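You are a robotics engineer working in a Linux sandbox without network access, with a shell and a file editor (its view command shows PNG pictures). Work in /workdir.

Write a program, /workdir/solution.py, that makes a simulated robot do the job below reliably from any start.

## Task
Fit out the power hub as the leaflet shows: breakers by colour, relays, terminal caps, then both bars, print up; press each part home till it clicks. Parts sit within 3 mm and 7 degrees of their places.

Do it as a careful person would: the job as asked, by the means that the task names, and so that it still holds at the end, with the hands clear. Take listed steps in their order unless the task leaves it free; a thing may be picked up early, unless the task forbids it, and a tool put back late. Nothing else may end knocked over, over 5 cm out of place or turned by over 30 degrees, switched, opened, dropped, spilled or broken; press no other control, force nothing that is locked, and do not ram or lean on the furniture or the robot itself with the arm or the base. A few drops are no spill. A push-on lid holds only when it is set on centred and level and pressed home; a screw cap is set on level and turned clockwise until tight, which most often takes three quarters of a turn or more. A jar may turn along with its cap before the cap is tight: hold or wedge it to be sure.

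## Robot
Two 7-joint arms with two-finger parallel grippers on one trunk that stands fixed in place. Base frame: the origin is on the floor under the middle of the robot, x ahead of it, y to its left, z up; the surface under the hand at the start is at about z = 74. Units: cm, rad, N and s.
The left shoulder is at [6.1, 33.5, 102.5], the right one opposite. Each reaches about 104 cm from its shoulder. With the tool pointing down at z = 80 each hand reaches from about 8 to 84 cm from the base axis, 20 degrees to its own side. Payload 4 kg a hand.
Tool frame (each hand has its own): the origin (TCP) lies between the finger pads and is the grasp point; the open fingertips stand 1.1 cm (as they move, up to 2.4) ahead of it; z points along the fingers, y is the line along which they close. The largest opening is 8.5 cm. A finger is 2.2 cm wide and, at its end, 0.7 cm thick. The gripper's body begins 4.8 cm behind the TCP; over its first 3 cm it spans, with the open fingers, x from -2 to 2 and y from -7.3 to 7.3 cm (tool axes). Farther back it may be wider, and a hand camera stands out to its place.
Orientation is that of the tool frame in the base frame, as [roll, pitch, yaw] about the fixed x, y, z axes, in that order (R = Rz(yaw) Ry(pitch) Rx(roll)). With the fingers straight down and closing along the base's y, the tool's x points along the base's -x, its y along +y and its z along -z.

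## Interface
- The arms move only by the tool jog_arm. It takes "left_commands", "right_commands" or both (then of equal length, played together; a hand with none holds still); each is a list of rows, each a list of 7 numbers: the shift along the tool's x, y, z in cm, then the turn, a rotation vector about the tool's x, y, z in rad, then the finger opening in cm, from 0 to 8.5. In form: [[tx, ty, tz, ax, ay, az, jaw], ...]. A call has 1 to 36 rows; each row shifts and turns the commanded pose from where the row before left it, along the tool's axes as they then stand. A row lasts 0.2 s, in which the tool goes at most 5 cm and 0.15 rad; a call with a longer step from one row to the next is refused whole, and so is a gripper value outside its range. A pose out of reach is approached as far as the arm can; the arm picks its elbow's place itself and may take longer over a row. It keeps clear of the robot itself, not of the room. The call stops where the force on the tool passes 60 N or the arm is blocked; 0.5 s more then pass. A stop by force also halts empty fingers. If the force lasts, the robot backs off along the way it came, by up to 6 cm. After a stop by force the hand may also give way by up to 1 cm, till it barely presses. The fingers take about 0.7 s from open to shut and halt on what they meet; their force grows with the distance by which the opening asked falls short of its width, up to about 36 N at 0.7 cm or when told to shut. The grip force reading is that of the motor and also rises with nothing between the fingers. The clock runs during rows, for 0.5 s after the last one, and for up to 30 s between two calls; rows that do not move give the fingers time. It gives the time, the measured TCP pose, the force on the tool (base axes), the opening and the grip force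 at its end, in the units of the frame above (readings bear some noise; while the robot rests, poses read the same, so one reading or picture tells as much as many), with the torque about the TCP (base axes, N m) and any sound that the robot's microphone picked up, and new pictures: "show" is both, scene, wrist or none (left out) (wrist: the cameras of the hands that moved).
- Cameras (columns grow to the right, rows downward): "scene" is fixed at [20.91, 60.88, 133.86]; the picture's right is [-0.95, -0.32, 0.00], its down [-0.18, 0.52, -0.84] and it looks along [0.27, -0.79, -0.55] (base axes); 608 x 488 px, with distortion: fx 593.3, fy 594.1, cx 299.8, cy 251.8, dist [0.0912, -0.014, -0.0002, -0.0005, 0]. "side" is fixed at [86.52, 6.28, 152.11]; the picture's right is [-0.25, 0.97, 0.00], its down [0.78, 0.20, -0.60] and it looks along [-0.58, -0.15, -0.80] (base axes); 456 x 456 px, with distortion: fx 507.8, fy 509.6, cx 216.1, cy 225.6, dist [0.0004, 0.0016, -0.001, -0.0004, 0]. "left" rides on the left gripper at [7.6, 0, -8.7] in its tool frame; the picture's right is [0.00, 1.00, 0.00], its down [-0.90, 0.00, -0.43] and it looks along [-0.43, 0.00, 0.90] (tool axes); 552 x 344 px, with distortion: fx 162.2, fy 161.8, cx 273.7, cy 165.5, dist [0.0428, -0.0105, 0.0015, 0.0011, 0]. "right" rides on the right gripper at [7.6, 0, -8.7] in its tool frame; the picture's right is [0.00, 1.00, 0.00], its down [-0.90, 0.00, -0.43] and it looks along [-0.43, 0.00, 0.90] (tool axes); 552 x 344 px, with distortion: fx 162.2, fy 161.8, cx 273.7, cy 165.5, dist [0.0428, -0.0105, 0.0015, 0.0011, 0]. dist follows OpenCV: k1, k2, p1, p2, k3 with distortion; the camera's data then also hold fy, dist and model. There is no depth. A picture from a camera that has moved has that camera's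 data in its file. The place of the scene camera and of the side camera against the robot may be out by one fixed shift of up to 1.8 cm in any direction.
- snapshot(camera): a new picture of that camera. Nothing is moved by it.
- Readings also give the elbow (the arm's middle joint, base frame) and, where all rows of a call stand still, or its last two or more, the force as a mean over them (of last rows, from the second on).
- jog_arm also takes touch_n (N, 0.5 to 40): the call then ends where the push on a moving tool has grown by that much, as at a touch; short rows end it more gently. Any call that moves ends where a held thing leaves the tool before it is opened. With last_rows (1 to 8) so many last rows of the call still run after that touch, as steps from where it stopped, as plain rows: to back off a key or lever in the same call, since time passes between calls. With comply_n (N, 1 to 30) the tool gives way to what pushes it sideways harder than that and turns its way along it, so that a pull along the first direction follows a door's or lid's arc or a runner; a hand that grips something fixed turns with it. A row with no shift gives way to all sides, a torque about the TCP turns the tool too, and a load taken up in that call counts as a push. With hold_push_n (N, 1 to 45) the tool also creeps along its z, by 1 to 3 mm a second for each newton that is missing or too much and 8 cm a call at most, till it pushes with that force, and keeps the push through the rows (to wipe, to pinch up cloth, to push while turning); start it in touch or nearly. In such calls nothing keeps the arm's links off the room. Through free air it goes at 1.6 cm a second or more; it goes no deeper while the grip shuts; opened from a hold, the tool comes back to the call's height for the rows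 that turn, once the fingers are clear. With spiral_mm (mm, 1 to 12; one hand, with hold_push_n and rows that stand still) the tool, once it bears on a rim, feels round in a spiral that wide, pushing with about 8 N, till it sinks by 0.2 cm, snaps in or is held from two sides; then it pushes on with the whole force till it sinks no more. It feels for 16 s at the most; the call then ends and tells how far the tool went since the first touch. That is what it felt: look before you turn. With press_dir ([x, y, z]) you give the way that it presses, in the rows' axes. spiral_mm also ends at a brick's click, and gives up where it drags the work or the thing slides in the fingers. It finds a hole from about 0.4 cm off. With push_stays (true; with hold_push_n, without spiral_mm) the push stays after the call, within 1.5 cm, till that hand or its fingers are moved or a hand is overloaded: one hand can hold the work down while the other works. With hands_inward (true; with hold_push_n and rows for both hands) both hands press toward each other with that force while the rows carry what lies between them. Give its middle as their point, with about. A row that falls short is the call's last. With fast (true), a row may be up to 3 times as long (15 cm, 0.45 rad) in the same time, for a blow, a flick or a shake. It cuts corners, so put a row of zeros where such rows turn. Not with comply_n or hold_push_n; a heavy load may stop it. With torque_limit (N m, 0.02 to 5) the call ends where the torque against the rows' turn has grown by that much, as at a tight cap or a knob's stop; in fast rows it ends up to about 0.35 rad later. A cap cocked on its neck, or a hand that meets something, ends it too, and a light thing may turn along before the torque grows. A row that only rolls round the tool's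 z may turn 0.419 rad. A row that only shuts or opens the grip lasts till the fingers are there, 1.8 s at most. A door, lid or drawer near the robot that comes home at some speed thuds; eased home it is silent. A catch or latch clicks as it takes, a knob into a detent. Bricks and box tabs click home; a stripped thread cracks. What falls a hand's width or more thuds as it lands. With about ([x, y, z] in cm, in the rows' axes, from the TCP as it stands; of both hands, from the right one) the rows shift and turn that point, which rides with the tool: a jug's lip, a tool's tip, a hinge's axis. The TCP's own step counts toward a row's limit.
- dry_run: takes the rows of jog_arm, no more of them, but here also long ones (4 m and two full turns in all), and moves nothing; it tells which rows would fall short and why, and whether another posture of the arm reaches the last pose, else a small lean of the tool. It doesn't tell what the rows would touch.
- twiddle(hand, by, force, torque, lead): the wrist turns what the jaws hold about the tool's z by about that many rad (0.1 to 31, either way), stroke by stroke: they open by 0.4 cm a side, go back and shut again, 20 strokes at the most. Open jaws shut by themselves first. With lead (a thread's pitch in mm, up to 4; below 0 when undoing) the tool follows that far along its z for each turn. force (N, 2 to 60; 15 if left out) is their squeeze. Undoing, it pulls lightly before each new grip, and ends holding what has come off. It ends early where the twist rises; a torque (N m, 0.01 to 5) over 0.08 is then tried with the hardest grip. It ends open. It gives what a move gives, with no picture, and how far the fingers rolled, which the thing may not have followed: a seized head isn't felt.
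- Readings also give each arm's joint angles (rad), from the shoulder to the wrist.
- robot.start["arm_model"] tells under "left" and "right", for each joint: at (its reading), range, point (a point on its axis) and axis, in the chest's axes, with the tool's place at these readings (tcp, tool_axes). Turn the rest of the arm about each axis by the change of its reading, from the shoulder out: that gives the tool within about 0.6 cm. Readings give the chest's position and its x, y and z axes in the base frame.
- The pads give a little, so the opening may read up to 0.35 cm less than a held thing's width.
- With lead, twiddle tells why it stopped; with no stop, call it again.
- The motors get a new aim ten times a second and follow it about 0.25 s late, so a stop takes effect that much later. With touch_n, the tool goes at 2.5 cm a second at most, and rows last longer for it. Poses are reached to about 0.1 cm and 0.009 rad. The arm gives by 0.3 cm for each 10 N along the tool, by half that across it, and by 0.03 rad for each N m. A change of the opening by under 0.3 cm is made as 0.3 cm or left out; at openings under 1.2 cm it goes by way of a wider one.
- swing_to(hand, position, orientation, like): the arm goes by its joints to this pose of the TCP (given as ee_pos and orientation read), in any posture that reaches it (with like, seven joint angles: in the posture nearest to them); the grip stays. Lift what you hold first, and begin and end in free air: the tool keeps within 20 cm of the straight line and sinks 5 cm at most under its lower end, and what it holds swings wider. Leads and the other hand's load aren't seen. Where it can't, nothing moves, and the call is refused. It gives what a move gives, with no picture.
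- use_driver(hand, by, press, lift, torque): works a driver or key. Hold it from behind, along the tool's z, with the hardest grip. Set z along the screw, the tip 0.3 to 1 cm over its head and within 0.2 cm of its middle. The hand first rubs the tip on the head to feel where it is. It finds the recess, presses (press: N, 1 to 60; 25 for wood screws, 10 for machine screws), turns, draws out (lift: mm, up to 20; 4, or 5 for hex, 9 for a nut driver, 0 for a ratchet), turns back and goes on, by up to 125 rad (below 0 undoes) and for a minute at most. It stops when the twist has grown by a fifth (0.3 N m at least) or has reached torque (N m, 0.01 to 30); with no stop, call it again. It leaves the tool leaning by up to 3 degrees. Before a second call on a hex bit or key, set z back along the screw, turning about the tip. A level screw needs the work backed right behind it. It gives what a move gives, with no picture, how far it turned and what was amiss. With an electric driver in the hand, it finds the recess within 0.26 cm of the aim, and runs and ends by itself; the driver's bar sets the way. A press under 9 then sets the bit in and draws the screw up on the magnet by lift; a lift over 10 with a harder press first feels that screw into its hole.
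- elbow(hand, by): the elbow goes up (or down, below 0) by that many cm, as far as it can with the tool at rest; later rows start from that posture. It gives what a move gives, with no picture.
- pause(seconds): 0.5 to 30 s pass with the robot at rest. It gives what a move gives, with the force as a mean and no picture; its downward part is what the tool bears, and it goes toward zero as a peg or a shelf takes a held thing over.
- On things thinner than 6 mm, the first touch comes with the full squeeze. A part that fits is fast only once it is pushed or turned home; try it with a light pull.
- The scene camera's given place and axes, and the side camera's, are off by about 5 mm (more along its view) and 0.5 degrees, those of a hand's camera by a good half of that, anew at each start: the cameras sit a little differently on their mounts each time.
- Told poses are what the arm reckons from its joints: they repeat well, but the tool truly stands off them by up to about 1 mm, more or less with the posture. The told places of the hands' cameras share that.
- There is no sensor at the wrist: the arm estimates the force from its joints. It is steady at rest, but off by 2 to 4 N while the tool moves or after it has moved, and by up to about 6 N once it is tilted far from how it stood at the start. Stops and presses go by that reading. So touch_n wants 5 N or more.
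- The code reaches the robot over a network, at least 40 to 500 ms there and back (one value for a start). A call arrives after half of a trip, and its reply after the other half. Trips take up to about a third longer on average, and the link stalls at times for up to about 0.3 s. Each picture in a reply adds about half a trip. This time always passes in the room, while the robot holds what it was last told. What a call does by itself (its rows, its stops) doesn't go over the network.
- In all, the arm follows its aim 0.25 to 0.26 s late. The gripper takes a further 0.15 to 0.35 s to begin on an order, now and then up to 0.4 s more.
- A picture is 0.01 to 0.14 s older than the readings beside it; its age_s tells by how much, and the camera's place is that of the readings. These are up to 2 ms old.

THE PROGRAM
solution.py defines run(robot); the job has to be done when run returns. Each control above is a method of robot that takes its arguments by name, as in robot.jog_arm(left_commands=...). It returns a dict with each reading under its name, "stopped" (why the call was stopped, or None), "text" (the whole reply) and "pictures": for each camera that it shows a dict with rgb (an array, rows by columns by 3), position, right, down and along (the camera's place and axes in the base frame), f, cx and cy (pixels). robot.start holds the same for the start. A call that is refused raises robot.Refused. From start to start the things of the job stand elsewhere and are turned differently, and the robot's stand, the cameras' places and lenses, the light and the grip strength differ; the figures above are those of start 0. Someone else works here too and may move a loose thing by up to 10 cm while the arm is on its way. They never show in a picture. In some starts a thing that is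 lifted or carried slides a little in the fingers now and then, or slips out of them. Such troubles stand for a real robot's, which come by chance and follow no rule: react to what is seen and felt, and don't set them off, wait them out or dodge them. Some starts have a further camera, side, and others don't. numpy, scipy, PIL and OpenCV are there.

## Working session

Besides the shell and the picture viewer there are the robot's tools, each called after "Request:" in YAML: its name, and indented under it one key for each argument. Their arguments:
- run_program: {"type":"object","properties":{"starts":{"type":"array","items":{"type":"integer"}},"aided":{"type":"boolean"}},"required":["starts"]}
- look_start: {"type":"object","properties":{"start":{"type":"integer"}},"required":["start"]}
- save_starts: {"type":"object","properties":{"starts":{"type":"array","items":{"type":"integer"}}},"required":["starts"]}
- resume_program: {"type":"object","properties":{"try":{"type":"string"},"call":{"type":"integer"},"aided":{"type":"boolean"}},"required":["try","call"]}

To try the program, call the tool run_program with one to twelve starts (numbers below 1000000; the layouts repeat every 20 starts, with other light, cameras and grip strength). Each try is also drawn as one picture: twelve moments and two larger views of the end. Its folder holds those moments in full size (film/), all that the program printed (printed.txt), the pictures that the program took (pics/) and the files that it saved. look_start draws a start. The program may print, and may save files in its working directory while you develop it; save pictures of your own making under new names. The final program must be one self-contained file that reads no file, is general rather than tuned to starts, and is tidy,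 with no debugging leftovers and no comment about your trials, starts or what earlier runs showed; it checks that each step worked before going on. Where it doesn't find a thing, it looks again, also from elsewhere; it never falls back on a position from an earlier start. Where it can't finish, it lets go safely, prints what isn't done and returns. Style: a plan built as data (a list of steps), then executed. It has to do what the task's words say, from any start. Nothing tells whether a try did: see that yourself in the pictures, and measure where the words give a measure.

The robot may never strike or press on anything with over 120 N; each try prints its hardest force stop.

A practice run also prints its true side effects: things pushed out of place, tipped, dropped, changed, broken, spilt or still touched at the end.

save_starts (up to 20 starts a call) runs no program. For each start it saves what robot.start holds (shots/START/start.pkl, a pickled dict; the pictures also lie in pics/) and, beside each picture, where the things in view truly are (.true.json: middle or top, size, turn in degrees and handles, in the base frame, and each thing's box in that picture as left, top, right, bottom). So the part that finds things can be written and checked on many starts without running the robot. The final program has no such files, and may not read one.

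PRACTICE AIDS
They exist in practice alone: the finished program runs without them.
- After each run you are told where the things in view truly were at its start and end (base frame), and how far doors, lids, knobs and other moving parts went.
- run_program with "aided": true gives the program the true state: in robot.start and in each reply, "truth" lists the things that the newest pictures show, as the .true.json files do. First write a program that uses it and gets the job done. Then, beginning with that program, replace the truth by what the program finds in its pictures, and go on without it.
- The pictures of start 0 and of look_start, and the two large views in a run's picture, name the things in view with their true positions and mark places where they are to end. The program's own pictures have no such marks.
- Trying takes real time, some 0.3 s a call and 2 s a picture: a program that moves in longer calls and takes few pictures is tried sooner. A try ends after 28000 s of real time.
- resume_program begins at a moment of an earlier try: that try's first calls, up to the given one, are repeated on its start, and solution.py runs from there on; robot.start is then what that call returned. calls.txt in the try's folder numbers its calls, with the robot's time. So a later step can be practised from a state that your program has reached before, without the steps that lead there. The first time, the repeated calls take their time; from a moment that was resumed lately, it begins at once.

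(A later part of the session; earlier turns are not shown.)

Request:
run_program:
  starts: [200,201,202,203,204,205,206,207,208,209]

```text
start 200: the program ran to its end; ended at 698 s after 284 calls; force stops 0; side effects: none; picture: runs/018_start200/film.png
truly, at the start (base frame, cm): relay middle [55.6, 17.1, 76.5], turned 1.0 degrees; relay middle [54.0, -27.3, 76.5], turned 0.0 degrees; orange breaker middle [46.0, 16.9, 76.4], turned 1.0 degrees; green breaker middle [36.4, -27.3, 76.4], turned 0.0 degrees; orange breaker middle [34.0, 16.7, 76.4], turned 1.0 degrees; yellow breaker middle [44.4, -27.3, 76.4], turned 0.0 degrees; green breaker middle [32.4, -27.3, 76.4], turned 0.0 degrees; yellow breaker middle [38.0, 16.8, 76.4], turned 1.0 degrees; orange breaker middle [48.4, -27.3, 76.4], turned 0.0 degrees; green breaker middle [42.0, 16.9, 76.4], turned 1.0 degrees; orange breaker middle [50.0, 17.0, 76.4], turned 1.0 degrees; yellow breaker middle [40.4, -27.3, 76.4], turned 0.0 degrees; black terminal cap middle [32.1, -16.9, 75.0], turned 157.0 degrees; retaining bar middle [33.6, -3.8, 74.5], turned -70.0 degrees; red terminal cap middle [35.6, 9.2, 75.0], turned -86.0 degrees; retaining bar middle [40.9, -8.6, 74.5], turned -97.0 degrees
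truly, at the end (base frame, cm): relay middle [55.5, 0.2, 77.9], turned 90.0 degrees; relay middle [49.5, 0.2, 77.9], turned 90.0 degrees; orange breaker middle [55.5, -7.4, 77.7], turned -90.0 degrees; green breaker middle [55.5, -9.8, 77.7], turned 90.0 degrees; orange breaker middle [49.5, -5.0, 77.7], turned -89.0 degrees; yellow breaker middle [55.5, -14.6, 77.7], turned 90.0 degrees; green breaker middle [49.5, -14.6, 77.7], turned 90.0 degrees; yellow breaker middle [55.5, -5.0, 77.7], turned -90.0 degrees; orange breaker middle [55.5, -12.2, 77.7], turned 90.0 degrees; green breaker middle [49.5, -7.4, 77.7], turned -90.0 degrees; orange breaker middle [49.5, -9.8, 77.7], turned -90.0 degrees; yellow breaker middle [49.5, -12.2, 77.7], turned 90.0 degrees; black terminal cap middle [49.5, 4.3, 78.2], turned 158.0 degrees; retaining bar middle [55.5, -9.8, 80.0], turned -90.0 degrees; red terminal cap middle [55.5, 4.3, 78.2], turned 174.0 degrees; retaining bar middle [49.5, -9.8, 80.0], turned -90.0 degrees
The hub is fitted out.

start 201: the program ran to its end; ended at 560 s after 292 calls; force stops 0; side effects: none; picture: runs/018_start201/film.png
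truly, at the start (base frame, cm): relay middle [56.0, 19.2, 76.5], turned -24.0 degrees; relay middle [55.9, -19.2, 76.5], turned 7.0 degrees; orange breaker middle [47.3, 23.2, 76.4], turned -24.0 degrees; green breaker middle [38.4, -21.3, 76.4], turned 7.0 degrees; orange breaker middle [36.3, 28.1, 76.4], turned -24.0 degrees; yellow breaker middle [46.3, -20.3, 76.4], turned 7.0 degrees; green breaker middle [34.4, -21.7, 76.4], turned 7.0 degrees; yellow breaker middle [40.0, 26.5, 76.4], turned -24.0 degrees; orange breaker middle [50.3, -19.9, 76.4], turned 7.0 degrees; green breaker middle [43.6, 24.8, 76.4], turned -24.0 degrees; orange breaker middle [50.9, 21.5, 76.4], turned -24.0 degrees; yellow breaker middle [42.4, -20.8, 76.4], turned 7.0 degrees; black terminal cap middle [30.1, -5.8, 75.0], turned 31.0 degrees; retaining bar middle [35.2, 0.1, 74.5], turned -98.0 degrees; red terminal cap middle [29.6, 1.0, 75.0], turned -83.0 degrees; retaining bar middle [42.2, -1.3, 74.5], turned -86.0 degrees
truly, at the end (base frame, cm): relay middle [55.5, 5.2, 77.9], turned -90.0 degrees; relay middle [49.5, 5.2, 77.9], turned 90.0 degrees; orange breaker middle [49.5, 0.0, 77.7], turned -90.0 degrees; green breaker middle [55.5, -4.8, 77.7], turned 90.0 degrees; orange breaker middle [49.5, -4.8, 77.7], turned -89.0 degrees; yellow breaker middle [55.5, -9.6, 77.7], turned 90.0 degrees; green breaker middle [49.5, -9.6, 77.7], turned 90.0 degrees; yellow breaker middle [55.5, 0.0, 77.7], turned -90.0 degrees; orange breaker middle [55.5, -7.2, 77.7], turned 90.0 degrees; green breaker middle [49.5, -2.4, 77.7], turned -90.0 degrees; orange breaker middle [55.5, -2.4, 77.7], turned -90.0 degrees; yellow breaker middle [49.5, -7.2, 77.7], turned 90.0 degrees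; black terminal cap middle [49.5, 9.3, 78.2], turned 86.0 degrees; retaining bar middle [55.5, -4.8, 80.0], turned -90.0 degrees; red terminal cap middle [55.5, 9.3, 78.2], turned 4.0 degrees; retaining bar middle [49.5, -4.8, 80.0], turned -90.0 degrees
The hub is fitted out.

start 202: the program ran to its end; ended at 586 s after 279 calls; force stops 0; side effects: none; picture: runs/018_start202/film.png
truly, at the start (base frame, cm): relay middle [54.1, 15.8, 76.5], turned 5.0 degrees; relay middle [54.6, -27.0, 76.5], turned -1.0 degrees; orange breaker middle [44.6, 14.9, 76.4], turned 5.0 degrees; green breaker middle [37.0, -26.7, 76.4], turned -1.0 degrees; orange breaker middle [32.6, 13.9, 76.4], turned 5.0 degrees; yellow breaker middle [45.0, -26.8, 76.4], turned -1.0 degrees; green breaker middle [33.0, -26.6, 76.4], turned -1.0 degrees; yellow breaker middle [36.6, 14.2, 76.4], turned 5.0 degrees; orange breaker middle [49.0, -26.9, 76.4], turned -1.0 degrees; green breaker middle [40.6, 14.6, 76.4], turned 5.0 degrees; orange breaker middle [48.6, 15.3, 76.4], turned 5.0 degrees; yellow breaker middle [41.0, -26.8, 76.4], turned -1.0 degrees; black terminal cap middle [32.6, -19.5, 75.0], turned -44.0 degrees; retaining bar middle [31.5, -3.8, 74.5], turned -62.0 degrees; red terminal cap middle [36.3, 6.2, 75.0], turned -93.0 degrees; retaining bar middle [41.0, -4.2, 74.5], turned -98.0 degrees
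truly, at the end (base frame, cm): relay middle [55.5, 0.2, 77.9], turned 90.0 degrees; relay middle [49.5, 0.2, 77.9], turned -90.0 degrees; orange breaker middle [49.5, -5.0, 77.7], turned -90.0 degrees; green breaker middle [55.5, -9.8, 77.7], turned 90.0 degrees; orange breaker middle [55.5, -7.4, 77.7], turned -91.0 degrees; yellow breaker middle [55.5, -14.6, 77.7], turned 90.0 degrees; green breaker middle [49.5, -14.6, 77.7], turned 90.0 degrees; yellow breaker middle [55.5, -5.0, 77.7], turned -90.0 degrees; orange breaker middle [55.5, -12.2, 77.7], turned 90.0 degrees; green breaker middle [49.5, -7.4, 77.7], turned -90.0 degrees; orange breaker middle [49.5, -9.8, 77.7], turned -91.0 degrees; yellow breaker middle [49.5, -12.2, 77.7], turned 90.0 degrees; black terminal cap middle [49.5, 4.3, 78.2], turned -45.0 degrees; retaining bar middle [49.5, -9.8, 80.0], turned -90.0 degrees; red terminal cap middle [55.5, 4.3, 78.2], turned 180.0 degrees; retaining bar middle [55.5, -9.8, 80.0], turned -90.0 degrees
The hub is fitted out.

start 203: the program ran to its end; ended at 654 s after 279 calls; force stops 0; side effects: none; picture: runs/018_start203/film.png
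truly, at the start (base frame, cm): relay middle [53.0, 24.3, 76.5], turned -5.0 degrees; relay middle [53.1, -15.8, 76.5], turned 5.0 degrees; orange breaker middle [43.4, 25.2, 76.4], turned -5.0 degrees; green breaker middle [35.5, -17.4, 76.4], turned 5.0 degrees; orange breaker middle [31.5, 26.3, 76.4], turned -5.0 degrees; yellow breaker middle [43.5, -16.7, 76.4], turned 5.0 degrees; green breaker middle [31.6, -17.8, 76.4], turned 5.0 degrees; yellow breaker middle [35.4, 26.0, 76.4], turned -5.0 degrees; orange breaker middle [47.5, -16.3, 76.4], turned 5.0 degrees; green breaker middle [39.4, 25.6, 76.4], turned -5.0 degrees; orange breaker middle [47.4, 24.9, 76.4], turned -5.0 degrees; yellow breaker middle [39.5, -17.1, 76.4], turned 5.0 degrees; black terminal cap middle [29.2, -3.5, 75.0], turned 176.0 degrees; retaining bar middle [33.5, -1.5, 74.5], turned -94.0 degrees; red terminal cap middle [37.2, 15.0, 75.0], turned -2.0 degrees; retaining bar middle [40.9, 1.4, 74.5], turned -79.0 degrees
truly, at the end (base frame, cm): relay middle [49.5, 10.2, 77.9], turned -90.0 degrees; relay middle [55.5, 10.2, 77.9], turned -90.0 degrees; orange breaker middle [49.5, 0.2, 77.7], turned -90.0 degrees; green breaker middle [55.5, 0.2, 77.7], turned 90.0 degrees; orange breaker middle [49.5, 5.0, 77.7], turned -90.0 degrees; yellow breaker middle [55.5, -4.6, 77.7], turned 90.0 degrees; green breaker middle [49.5, -4.6, 77.7], turned 89.0 degrees; yellow breaker middle [55.5, 5.0, 77.7], turned -90.0 degrees; orange breaker middle [55.5, -2.2, 77.7], turned 90.0 degrees; green breaker middle [49.5, 2.6, 77.7], turned -90.0 degrees; orange breaker middle [55.5, 2.6, 77.7], turned -90.0 degrees; yellow breaker middle [49.5, -2.2, 77.7], turned 90.0 degrees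; black terminal cap middle [49.5, 14.3, 78.2], turned 175.0 degrees; retaining bar middle [55.5, 0.2, 80.0], turned -90.0 degrees; red terminal cap middle [55.5, 14.3, 78.2], turned 87.0 degrees; retaining bar middle [49.5, 0.2, 80.0], turned -90.0 degrees
The hub is fitted out.

start 204: the program ran to its end; ended at 618 s after 281 calls; force stops 0; side effects: none; picture: runs/018_start204/film.png
truly, at the start (base frame, cm): relay middle [52.1, 24.7, 76.5], turned -17.0 degrees; relay middle [57.6, -16.9, 76.5], turned -16.0 degrees; orange breaker middle [42.9, 27.5, 76.4], turned -17.0 degrees; green breaker middle [40.7, -12.0, 76.4], turned -16.0 degrees; orange breaker middle [31.4, 31.0, 76.4], turned -17.0 degrees; yellow breaker middle [48.4, -14.2, 76.4], turned -16.0 degrees; green breaker middle [36.9, -10.9, 76.4], turned -16.0 degrees; yellow breaker middle [35.2, 29.8, 76.4], turned -17.0 degrees; orange breaker middle [52.3, -15.4, 76.4], turned -16.0 degrees; green breaker middle [39.1, 28.7, 76.4], turned -17.0 degrees; orange breaker middle [46.7, 26.4, 76.4], turned -17.0 degrees; yellow breaker middle [44.6, -13.1, 76.4], turned -16.0 degrees; black terminal cap middle [29.7, -10.1, 75.0], turned -134.0 degrees; retaining bar middle [33.7, 3.5, 74.5], turned -91.0 degrees; red terminal cap middle [32.5, 15.9, 75.0], turned -82.0 degrees; retaining bar middle [37.2, 7.8, 74.5], turned 89.0 degrees
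truly, at the end (base frame, cm): relay middle [49.5, 10.2, 77.9], turned -90.0 degrees; relay middle [55.5, 10.2, 77.9], turned -90.0 degrees; orange breaker middle [49.5, 0.2, 77.7], turned -90.0 degrees; green breaker middle [49.5, -4.6, 77.7], turned 90.0 degrees; orange breaker middle [49.5, 5.0, 77.7], turned -90.0 degrees; yellow breaker middle [49.5, -2.2, 77.7], turned 90.0 degrees; green breaker middle [49.5, 2.6, 77.7], turned -90.0 degrees; yellow breaker middle [55.5, 5.0, 77.7], turned -90.0 degrees; orange breaker middle [55.5, -2.2, 77.7], turned 90.0 degrees; green breaker middle [55.5, 0.2, 77.7], turned -90.0 degrees; orange breaker middle [55.5, 2.6, 77.7], turned -90.0 degrees; yellow breaker middle [55.5, -4.6, 77.7], turned 90.0 degrees; black terminal cap middle [49.5, 14.3, 78.2], turned -134.0 degrees; retaining bar middle [55.5, 0.2, 80.0], turned -90.0 degrees; red terminal cap middle [55.5, 14.3, 78.2], turned 3.0 degrees; retaining bar middle [49.5, 0.2, 80.0], turned 90.0 degrees
The hub is fitted out.

start 205: the program ran to its end; ended at 555 s after 272 calls; force stops 0; side effects: none; picture: runs/018_start205/film.png
truly, at the start (base frame, cm): relay middle [64.6, 14.5, 76.5], turned -16.0 degrees; relay middle [57.0, -25.3, 76.5], turned 6.0 degrees; orange breaker middle [55.3, 17.2, 76.4], turned -16.0 degrees; green breaker middle [39.5, -27.1, 76.4], turned 6.0 degrees; orange breaker middle [43.8, 20.5, 76.4], turned -16.0 degrees; yellow breaker middle [47.5, -26.2, 76.4], turned 6.0 degrees; green breaker middle [35.5, -27.5, 76.4], turned 6.0 degrees; yellow breaker middle [47.7, 19.4, 76.4], turned -16.0 degrees; orange breaker middle [51.4, -25.8, 76.4], turned 6.0 degrees; green breaker middle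 [51.5, 18.3, 76.4], turned -16.0 degrees; orange breaker middle [59.2, 16.1, 76.4], turned -16.0 degrees; yellow breaker middle [43.5, -26.7, 76.4], turned 6.0 degrees; black terminal cap middle [33.8, -10.6, 75.0], turned 69.0 degrees; retaining bar middle [40.2, -8.3, 74.5], turned -87.0 degrees; red terminal cap middle [34.8, 6.2, 75.0], turned 129.0 degrees; retaining bar middle [45.9, -3.6, 74.5], turned -98.0 degrees
truly, at the end (base frame, cm): relay middle [54.5, 0.2, 77.9], turned -90.0 degrees; relay middle [60.5, 0.2, 77.9], turned 90.0 degrees; orange breaker middle [60.5, -7.4, 77.7], turned -90.0 degrees; green breaker middle [54.5, -14.6, 77.7], turned 90.0 degrees; orange breaker middle [54.5, -9.8, 77.7], turned -90.0 degrees; yellow breaker middle [60.5, -14.6, 77.7], turned 90.0 degrees; green breaker middle [60.5, -9.8, 77.7], turned 89.0 degrees; yellow breaker middle [60.5, -5.0, 77.7], turned -91.0 degrees; orange breaker middle [60.5, -12.2, 77.7], turned 90.0 degrees; green breaker middle [54.5, -7.4, 77.7], turned -90.0 degrees; orange breaker middle [54.5, -5.0, 77.7], turned -90.0 degrees; yellow breaker middle [54.5, -12.2, 77.7], turned 90.0 degrees; black terminal cap middle [54.5, 4.3, 78.2], turned 69.0 degrees; retaining bar middle [60.5, -9.8, 80.0], turned -90.0 degrees; red terminal cap middle [60.5, 4.3, 78.2], turned -141.0 degrees; retaining bar middle [54.5, -9.8, 80.0], turned -90.0 degrees
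The hub is fitted out.

start 206: the program ran to its end; ended at 603 s after 277 calls; force stops 0; side effects: none; picture: runs/018_start206/film.png
truly, at the start (base frame, cm): relay middle [65.0, 19.6, 76.5], turned -7.0 degrees; relay middle [65.7, -20.1, 76.5], turned 4.0 degrees; orange breaker middle [55.4, 20.8, 76.4], turned -7.0 degrees; green breaker middle [48.1, -21.2, 76.4], turned 4.0 degrees; orange breaker middle [43.5, 22.2, 76.4], turned -7.0 degrees; yellow breaker middle [56.1, -20.7, 76.4], turned 4.0 degrees; green breaker middle [44.1, -21.5, 76.4], turned 4.0 degrees; yellow breaker middle [47.5, 21.8, 76.4], turned -7.0 degrees; orange breaker middle [60.1, -20.5, 76.4], turned 4.0 degrees; green breaker middle [51.5, 21.3, 76.4], turned -7.0 degrees; orange breaker middle [59.4, 20.3, 76.4], turned -7.0 degrees; yellow breaker middle [52.1, -21.0, 76.4], turned 4.0 degrees; black terminal cap middle [41.3, -12.7, 75.0], turned 64.0 degrees; retaining bar middle [45.6, -4.7, 74.5], turned -87.0 degrees; red terminal cap middle [39.7, -7.0, 75.0], turned 61.0 degrees; retaining bar middle [52.0, 0.2, 74.5], turned -93.0 degrees
truly, at the end (base frame, cm): relay middle [65.5, 5.2, 77.9], turned -90.0 degrees; relay middle [59.5, 5.2, 77.9], turned -90.0 degrees; orange breaker middle [59.5, 0.0, 77.7], turned -90.0 degrees; green breaker middle [65.5, -4.8, 77.7], turned 90.0 degrees; orange breaker middle [65.5, -2.4, 77.7], turned -90.0 degrees; yellow breaker middle [59.5, -7.2, 77.7], turned 90.0 degrees; green breaker middle [59.5, -9.6, 77.7], turned 90.0 degrees; yellow breaker middle [65.5, 0.0, 77.7], turned -90.0 degrees; orange breaker middle [65.5, -7.2, 77.7], turned 90.0 degrees; green breaker middle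 [59.5, -2.4, 77.7], turned -90.0 degrees; orange breaker middle [59.5, -4.8, 77.7], turned -90.0 degrees; yellow breaker middle [65.5, -9.6, 77.7], turned 90.0 degrees; black terminal cap middle [59.5, 9.3, 78.2], turned 67.0 degrees; retaining bar middle [65.5, -4.8, 80.0], turned -90.0 degrees; red terminal cap middle [65.5, 9.3, 78.2], turned 152.0 degrees; retaining bar middle [59.5, -4.8, 80.0], turned -90.0 degrees
The hub is fitted out.

start 207: the program ran to its end; ended at 590 s after 293 calls; force stops 0; side effects: none; picture: runs/018_start207/film.png
truly, at the start (base frame, cm): relay middle [64.9, 16.6, 76.5], turned 6.0 degrees; relay middle [65.4, -25.0, 76.5], turned -1.0 degrees; orange breaker middle [55.4, 15.6, 76.4], turned 6.0 degrees; green breaker middle [47.8, -24.8, 76.4], turned -1.0 degrees; orange breaker middle [43.4, 14.4, 76.4], turned 6.0 degrees; yellow breaker middle [55.8, -24.9, 76.4], turned -1.0 degrees; green breaker middle [43.8, -24.7, 76.4], turned -1.0 degrees; yellow breaker middle [47.4, 14.8, 76.4], turned 6.0 degrees; orange breaker middle [59.8, -24.9, 76.4], turned -1.0 degrees; green breaker middle [51.4, 15.2, 76.4], turned 6.0 degrees; orange breaker middle [59.3, 16.0, 76.4], turned 6.0 degrees; yellow breaker middle [51.8, -24.8, 76.4], turned -1.0 degrees; black terminal cap middle [37.3, -9.3, 75.0], turned -145.0 degrees; retaining bar middle [43.4, -9.8, 74.5], turned -106.0 degrees; red terminal cap middle [40.2, 2.0, 75.0], turned -62.0 degrees; retaining bar middle [49.4, -3.4, 74.5], turned -84.0 degrees
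truly, at the end (base frame, cm): relay middle [59.5, 0.2, 77.9], turned 90.0 degrees; relay middle [65.5, 0.2, 77.9], turned -90.0 degrees; orange breaker middle [59.5, -5.0, 77.7], turned -90.0 degrees; green breaker middle [65.5, -9.8, 77.7], turned 90.0 degrees; orange breaker middle [59.5, -9.8, 77.7], turned -90.0 degrees; yellow breaker middle [65.5, -14.6, 77.7], turned 90.0 degrees; green breaker middle [59.5, -14.6, 77.7], turned 90.0 degrees; yellow breaker middle [65.5, -5.0, 77.7], turned -89.0 degrees; orange breaker middle [65.5, -12.2, 77.7], turned 90.0 degrees; green breaker middle [59.5, -7.4, 77.7], turned -90.0 degrees; orange breaker middle [65.5, -7.4, 77.7], turned -90.0 degrees; yellow breaker middle [59.5, -12.2, 77.7], turned 90.0 degrees; black terminal cap middle [59.5, 4.3, 78.2], turned -143.0 degrees; retaining bar middle [65.5, -9.8, 80.0], turned -90.0 degrees; red terminal cap middle [65.5, 4.3, 78.2], turned 25.0 degrees; retaining bar middle [59.5, -9.8, 80.0], turned -90.0 degrees
The hub is fitted out.

start 208: the program ran to its end; ended at 581 s after 296 calls; force stops 0; side effects: none; picture: runs/018_start208/film.png
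truly, at the start (base frame, cm): relay middle [67.4, 25.0, 76.5], turned 11.0 degrees; relay middle [70.9, -21.2, 76.5], turned 4.0 degrees; orange breaker middle [58.0, 23.1, 76.4], turned 11.0 degrees; green breaker middle [53.4, -22.5, 76.4], turned 4.0 degrees; orange breaker middle [46.3, 20.7, 76.4], turned 11.0 degrees; yellow breaker middle [61.4, -21.9, 76.4], turned 4.0 degrees; green breaker middle [49.4, -22.8, 76.4], turned 4.0 degrees; yellow breaker middle [50.2, 21.5, 76.4], turned 11.0 degrees; orange breaker middle [65.4, -21.6, 76.4], turned 4.0 degrees; green breaker middle [54.1, 22.3, 76.4], turned 11.0 degrees; orange breaker middle [62.0, 23.9, 76.4], turned 11.0 degrees; yellow breaker middle [57.4, -22.2, 76.4], turned 4.0 degrees; black terminal cap middle [54.7, -14.4, 75.0], turned -113.0 degrees; retaining bar middle [50.9, 0.4, 74.5], turned -92.0 degrees; red terminal cap middle [46.6, 6.0, 75.0], turned -19.0 degrees; retaining bar middle [56.0, -2.0, 74.5], turned -86.0 degrees
truly, at the end (base frame, cm): relay middle [70.5, 5.2, 77.9], turned 90.0 degrees; relay middle [64.5, 5.2, 77.9], turned 90.0 degrees; orange breaker middle [64.5, 0.0, 77.7], turned -90.0 degrees; green breaker middle [64.5, -9.6, 77.7], turned 90.0 degrees; orange breaker middle [64.5, -4.8, 77.7], turned -90.0 degrees; yellow breaker middle [64.5, -7.2, 77.7], turned 90.0 degrees; green breaker middle [70.5, -4.8, 77.7], turned 90.0 degrees; yellow breaker middle [70.5, 0.0, 77.7], turned -90.0 degrees; orange breaker middle [70.5, -7.2, 77.7], turned 90.0 degrees; green breaker middle [64.5, -2.4, 77.7], turned -90.0 degrees; orange breaker middle [70.5, -2.4, 77.7], turned -90.0 degrees; yellow breaker middle [70.5, -9.6, 77.7], turned 90.0 degrees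; black terminal cap middle [64.5, 9.3, 78.2], turned -112.0 degrees; retaining bar middle [64.5, -4.8, 80.0], turned -90.0 degrees; red terminal cap middle [70.5, 9.3, 78.2], turned 68.0 degrees; retaining bar middle [70.5, -4.8, 80.0], turned -90.0 degrees
The hub is fitted out.

start 209: the program ran to its end; ended at 640 s after 280 calls; force stops 0; side effects: none; picture: runs/018_start209/film.png
truly, at the start (base frame, cm): relay middle [68.1, 22.0, 76.5], turned 6.0 degrees; relay middle [62.0, -19.4, 76.5], turned 11.0 degrees; orange breaker middle [58.5, 20.9, 76.4], turned 6.0 degrees; green breaker middle [44.7, -22.7, 76.4], turned 11.0 degrees; orange breaker middle [46.6, 19.6, 76.4], turned 6.0 degrees; yellow breaker middle [52.6, -21.2, 76.4], turned 11.0 degrees; green breaker middle [40.8, -23.4, 76.4], turned 11.0 degrees; yellow breaker middle [50.6, 20.1, 76.4], turned 6.0 degrees; orange breaker middle [56.5, -20.4, 76.4], turned 11.0 degrees; green breaker middle [54.6, 20.5, 76.4], turned 6.0 degrees; orange breaker middle [62.5, 21.4, 76.4], turned 6.0 degrees; yellow breaker middle [48.7, -21.9, 76.4], turned 11.0 degrees; black terminal cap middle [40.2, 1.7, 75.0], turned -104.0 degrees; retaining bar middle [48.5, -1.5, 74.5], turned -110.0 degrees; red terminal cap middle [45.4, 11.4, 75.0], turned -53.0 degrees; retaining bar middle [54.5, 6.6, 74.5], turned -90.0 degrees
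truly, at the end (base frame, cm): relay middle [65.5, 5.2, 77.9], turned 90.0 degrees; relay middle [59.5, 5.2, 77.9], turned 90.0 degrees; orange breaker middle [59.5, 0.0, 77.7], turned -90.0 degrees; green breaker middle [65.5, -4.8, 77.7], turned 90.0 degrees; orange breaker middle [59.5, -4.8, 77.7], turned -91.0 degrees; yellow breaker middle [65.5, -9.6, 77.7], turned 90.0 degrees; green breaker middle [59.5, -9.6, 77.7], turned 90.0 degrees; yellow breaker middle [65.5, 0.0, 77.7], turned -90.0 degrees; orange breaker middle [65.5, -7.2, 77.7], turned 90.0 degrees; green breaker middle [59.5, -2.4, 77.7], turned -90.0 degrees; orange breaker middle [65.5, -2.4, 77.7], turned -90.0 degrees; yellow breaker middle [59.5, -7.2, 77.7], turned 90.0 degrees; black terminal cap middle [59.5, 9.3, 78.2], turned -101.0 degrees; retaining bar middle [59.5, -4.8, 80.0], turned -90.0 degrees; red terminal cap middle [65.5, 9.3, 78.2], turned 35.0 degrees; retaining bar middle [65.5, -4.8, 80.0], turned -90.0 degrees
The hub is fitted out.
```

```bash
cd /workdir; cp solution.py dev/final_v3.py; ls runs/018_start200 runs/018_start200/film; cat runs/018_start200/printed.txt; head -5 runs/018_start200/calls.txt
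```

```text
runs/018_start200:
calls.txt
film
film.png
pics
printed.txt
solution.py

runs/018_start200/film:
00_0s.png
01_26s.png
02_71s.png
03_96s.png
04_125s.png
05_159s.png
06_225s.png
07_282s.png
08_356s.png
09_443s.png
10_611s.png
11_698s.png
The hub is fitted out.
1 4.2 s swing_to
2 6.5 s swing_to
3 9.8 s jog_arm
4 13.3 s jog_arm
5 15.8 s jog_arm
```

View /workdir/runs/018_start204/film.png

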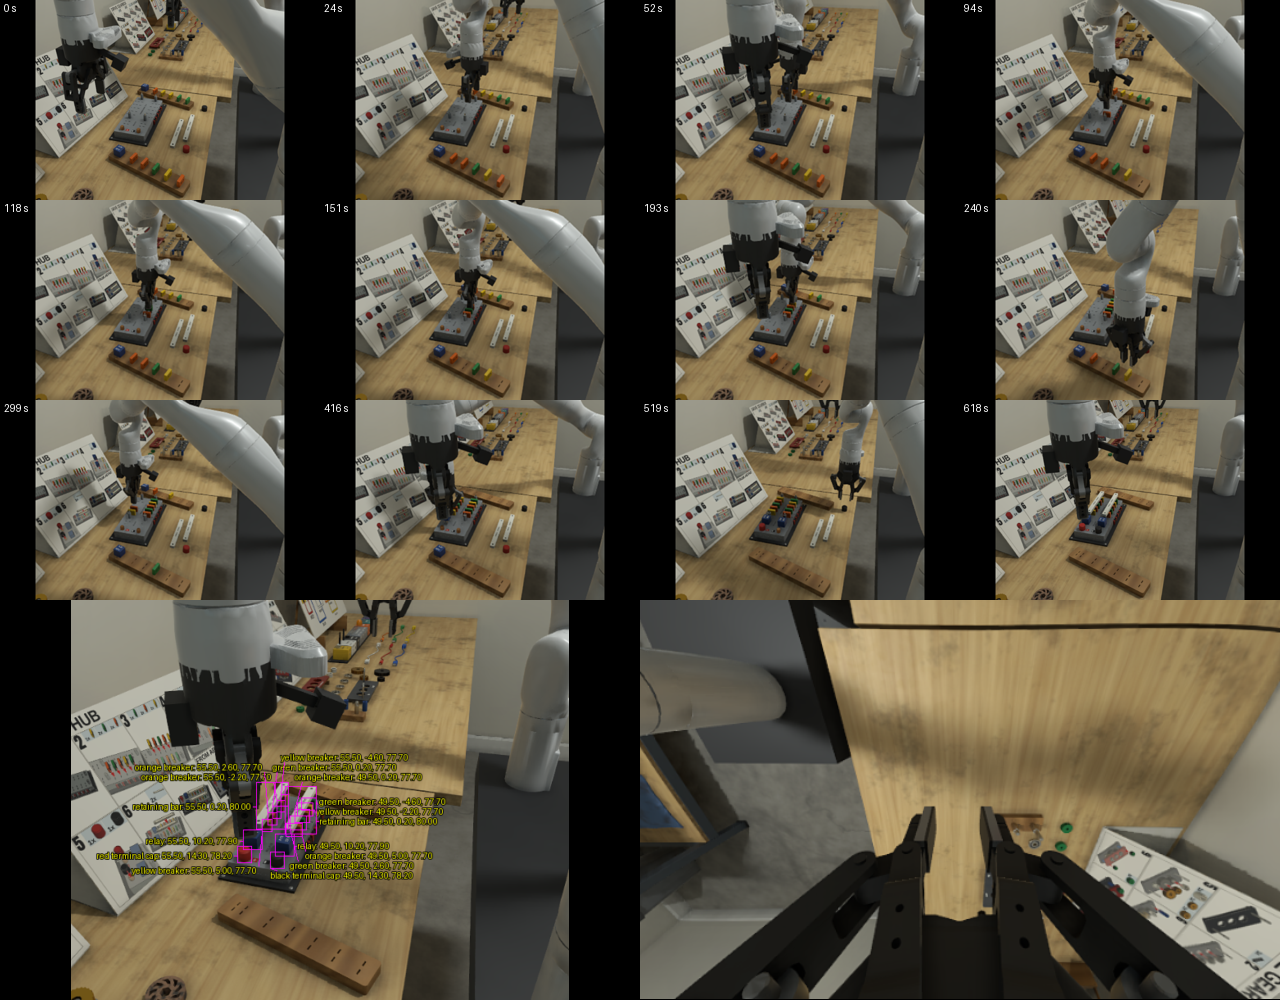

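```bash
cd /workdir; awk 'length>120 && !/#dev$/ {print FILENAME":"FNR": "$0}' src/*.py; cat dev/drops.py; cat dev/harness.py
```

```text
src/b_hub.py:205:     grey = np.median(np.concatenate([view.sample(view.rgb, at)[view.unhidden(at)] for view, at in zip(views, pixels)]), 0)
src/c_parts.py:290:     freedoms = (shift(x, 0.12), shift(y, 0.03), shift(z, 0.015), turn(y, 0.01 if part.stands else 0.05), turn(UP, 0.005))
src/c_parts.py:291:     seen, agreeing = fit_outline([view], [colour_map(view, part.colour)], part, freedoms, (3.0, 2.0, 1.5), between_fingers=True)
src/c_stray.py:16:         if corners[:, 2].max() > max(point[2] + 0.3, BAR.rest + 0.2) and (nearest - point)[:2] @ (view.origin - point)[:2] > 0:
src/c_stray.py:63:         middle, further, side = (view.project(part.place(roots + by)) for by in ((0, 0, 0), (0, 0, -0.1), (half_width, 0, 0)))
src/c_stray.py:64:         normal = (further - middle)[:, ::-1] * (1, -1) / (np.linalg.norm(further - middle, axis=1, keepdims=True) + 1e-9)
src/d_arm.py:55:                for x in np.linspace(-FINGER_HALF, FINGER_HALF, 5) for y in np.linspace(closed / 2, opening / 2 + thick, 4)]
src/d_arm.py:128:                 pose = self.reachable(pose_with(CAMERA + distance * np.array(gaze), target, self.side * (yaw + more), lean))
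src/d_arm.py:208:         if np.linalg.norm((goal.at - here.at)[:2]) < 1.0 and abs(goal.yaw - here.yaw) + abs(goal.lean - here.lean) < 0.3:
src/d_arm.py:256:     return posts + studs + [box(0, 0, HUB_HALF, DECK), box(0, 0, PLATE_HALF, PLATE), box(0, BAR_V, (6.3, 5.9), DECK - 0.4)]
src/d_arm.py:277:     return square and part.stands and np.abs(off[:2]).max() < 0.35 and -0.3 < off[2] < part.kind.mouth - part.kind.home - 0.2
src/d_arm.py:302:                 places = hub.point(*grid((FOREFIELD[0], 0), (FOREFIELD[1], 12), 3), TABLE + 0.1 - turned.foot).reshape(-1, 3)
src/d_arm.py:387:     near = [box for box in obstacles if np.linalg.norm(box.centre - pose.at) < 14 + 12 * abs(pose.lean) + box.half.max()]
src/e_job.py:108:         self.room = surroundings(arm.hub, *leaflet_foot([View(picture, arm.fix, arm.white) for picture in pictures], arm.hub))
src/e_job.py:148:         return [part for colour in KIND_OF for part in self.candidates(colour)] + [seated(self.hub, s) for s in self.fitted]
src/e_job.py:174:         if expected and part.kind is CAP and abs(part.axes[2, 2]) < 0.5 and part.axes[:, 2] @ expected.axes[:, 2] < -0.7:
src/e_job.py:201:         lookouts = sorted((self.hub.point(u, v, RACK) for u, v in SEARCH_VIEWS), key=lambda at: np.linalg.norm(at - near))
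src/e_job.py:209:         return sorted((grip for arm in self.arms for grip in grips(arm, part, goals, obstacles)), key=lambda grip: grip.cost)
src/e_job.py:331:         poses = (pose for cost, pose in sorted(options, key=lambda option: option[0]) if cost < np.inf and arm.manages(pose))

_plain_run = _run
def _run(robot):
    rng = np.random.default_rng(int(abs(robot.start['left_ee_pos'][0]) * 1000))
    seats = [s for g in LEAFLET for s in g]
    doomed = {seats[k] for k in [*rng.choice(10, 2, replace=False), rng.choice([10, 11]), rng.choice([12, 13])]}
    if rng.random() < 0.5: doomed.add(seats[rng.choice([14, 15])])
    line_up = Job.line_up
    def dropping(self, grip, seat):
        if seat not in doomed: return line_up(self, grip, seat)
        doomed.remove(seat); arm = grip.arm; here = arm.pose
        rows = arm.path([here.at_height(CRUISE), grip.put.at_height(CRUISE)])
        k = max(rng.integers(1, len(rows)) - 1, 1)
        arm.play(rows[:k] + [r[:6] + [arm.gap + 1.2] for r in rows[k:k + 3]]); arm.play(arm.still(2)); arm.yaw = arm.yaw_by_wrist(here.yaw)
        print('  DROPPED at', arm.pose.at.round(1))
        raise Trouble('DROPPED')
    Job.line_up = dropping
    _plain_run(robot)


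import pickle as _pickle, traceback as _tb
_run = run
class _Spy:
    def __init__(s, robot):
        s._r = robot; s.start = robot.start; s.Refused = robot.Refused; s.log = []; s.n = 0; s.last = robot.start; s.rel = None; s.p = np.zeros(3)
        s.known = [(x['name'], np.array(x['centre'])) for x in robot.start.get('truth', [])]
    def __getattr__(s, name):
        def call(**k):
            r = getattr(s._r, name)(**k); s.n += 1
            s.log.append((s.n, name, k, {a: b for a, b in r.items() if a != 'pictures'}))
            if 'clock' in r: s.last = r
            odd = [x for x in r['text'].split('\n') if not x.startswith(('left_', 'right_', 'chest', 'clock', 'left joints', 'right joints', 'heard: snap', 'truth'))]
            if r.get('stopped') or (odd and name == 'jog_arm' and not r.get('pictures')): print('    !', s.n, r.get('stopped'), odd[:3])
            if r.get('truth') and name == 'jog_arm':
                hand = 'left' if 'left_commands' in k else 'right'
                from scipy.spatial.transform import Rotation as _R
                tcp = np.array(r[hand + '_ee_pos']); ax = _R.from_euler('xyz', r[hand + '_orientation']).as_matrix()
                p = tcp + 3 * ax[:, 2]
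                t = min(r['truth'], key=lambda t: np.linalg.norm(np.array(t['centre']) - p) - 3 * ('bar' in t['name'] and abs(r[hand + '_finger_gap'] - 1.7) < 0.3))
                rel = (np.array(t['centre']) - tcp) @ ax
                if r[hand + '_gripper_force'] > 15 and r[hand + '_finger_gap'] > 0.5:
                    if s.rel is None: s.rel = (rel, t['tilt'])
                    elif np.abs(rel - s.rel[0]).max() > 0.17 or abs(t['tilt'] - s.rel[1]) > 2:
                        print('    SLID', s.n, t['name'], (rel - s.rel[0]).round(2), 'tilt', t['tilt'], 'yaw', t['yaw']); s.rel = (rel, t['tilt'])
                else: s.rel = None
                now = [(x['name'], np.array(x['centre']), x) for x in r['truth']]
                for nm, c, x in now:
                    if s.known and not any(nm == a and np.linalg.norm(c - b) < 0.5 for a, b in s.known) and not (s.rel is not None and x is t) and np.linalg.norm(c - s.p) > 2.5:
                        print('    MOVED', s.n, nm, x['centre'], x['yaw'], 'tilt', x['tilt'], 'tcp', tcp)
                    s.known.append((nm, c)) if not any(nm == a and np.linalg.norm(c - b) < 0.5 for a, b in s.known) else 0
                s.p = p
            return r
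        return call
def run(robot):
    import sys
    spy = _Spy(robot); out = sys.stdout; sys.stdout = open('log.txt', 'w')
    try: _run(spy)
    except Exception: print(_tb.format_exc())
    finally:
        _pickle.dump(spy.log, open('log.pkl', 'wb')); sys.stdout.close(); sys.stdout = out
        print(''.join(l[:170].replace('Could not yet fit the','').rstrip() + '\n' for l in open('log.txt') if l.startswith(('Could', 'The hub', 'Not', 'Trace', 'While')) and 'DROPPED' not in l or 'NO CLICK' in l or 'Error' in l)[-700:], 'calls', spy.n, 'clock', spy.last['clock'])
```

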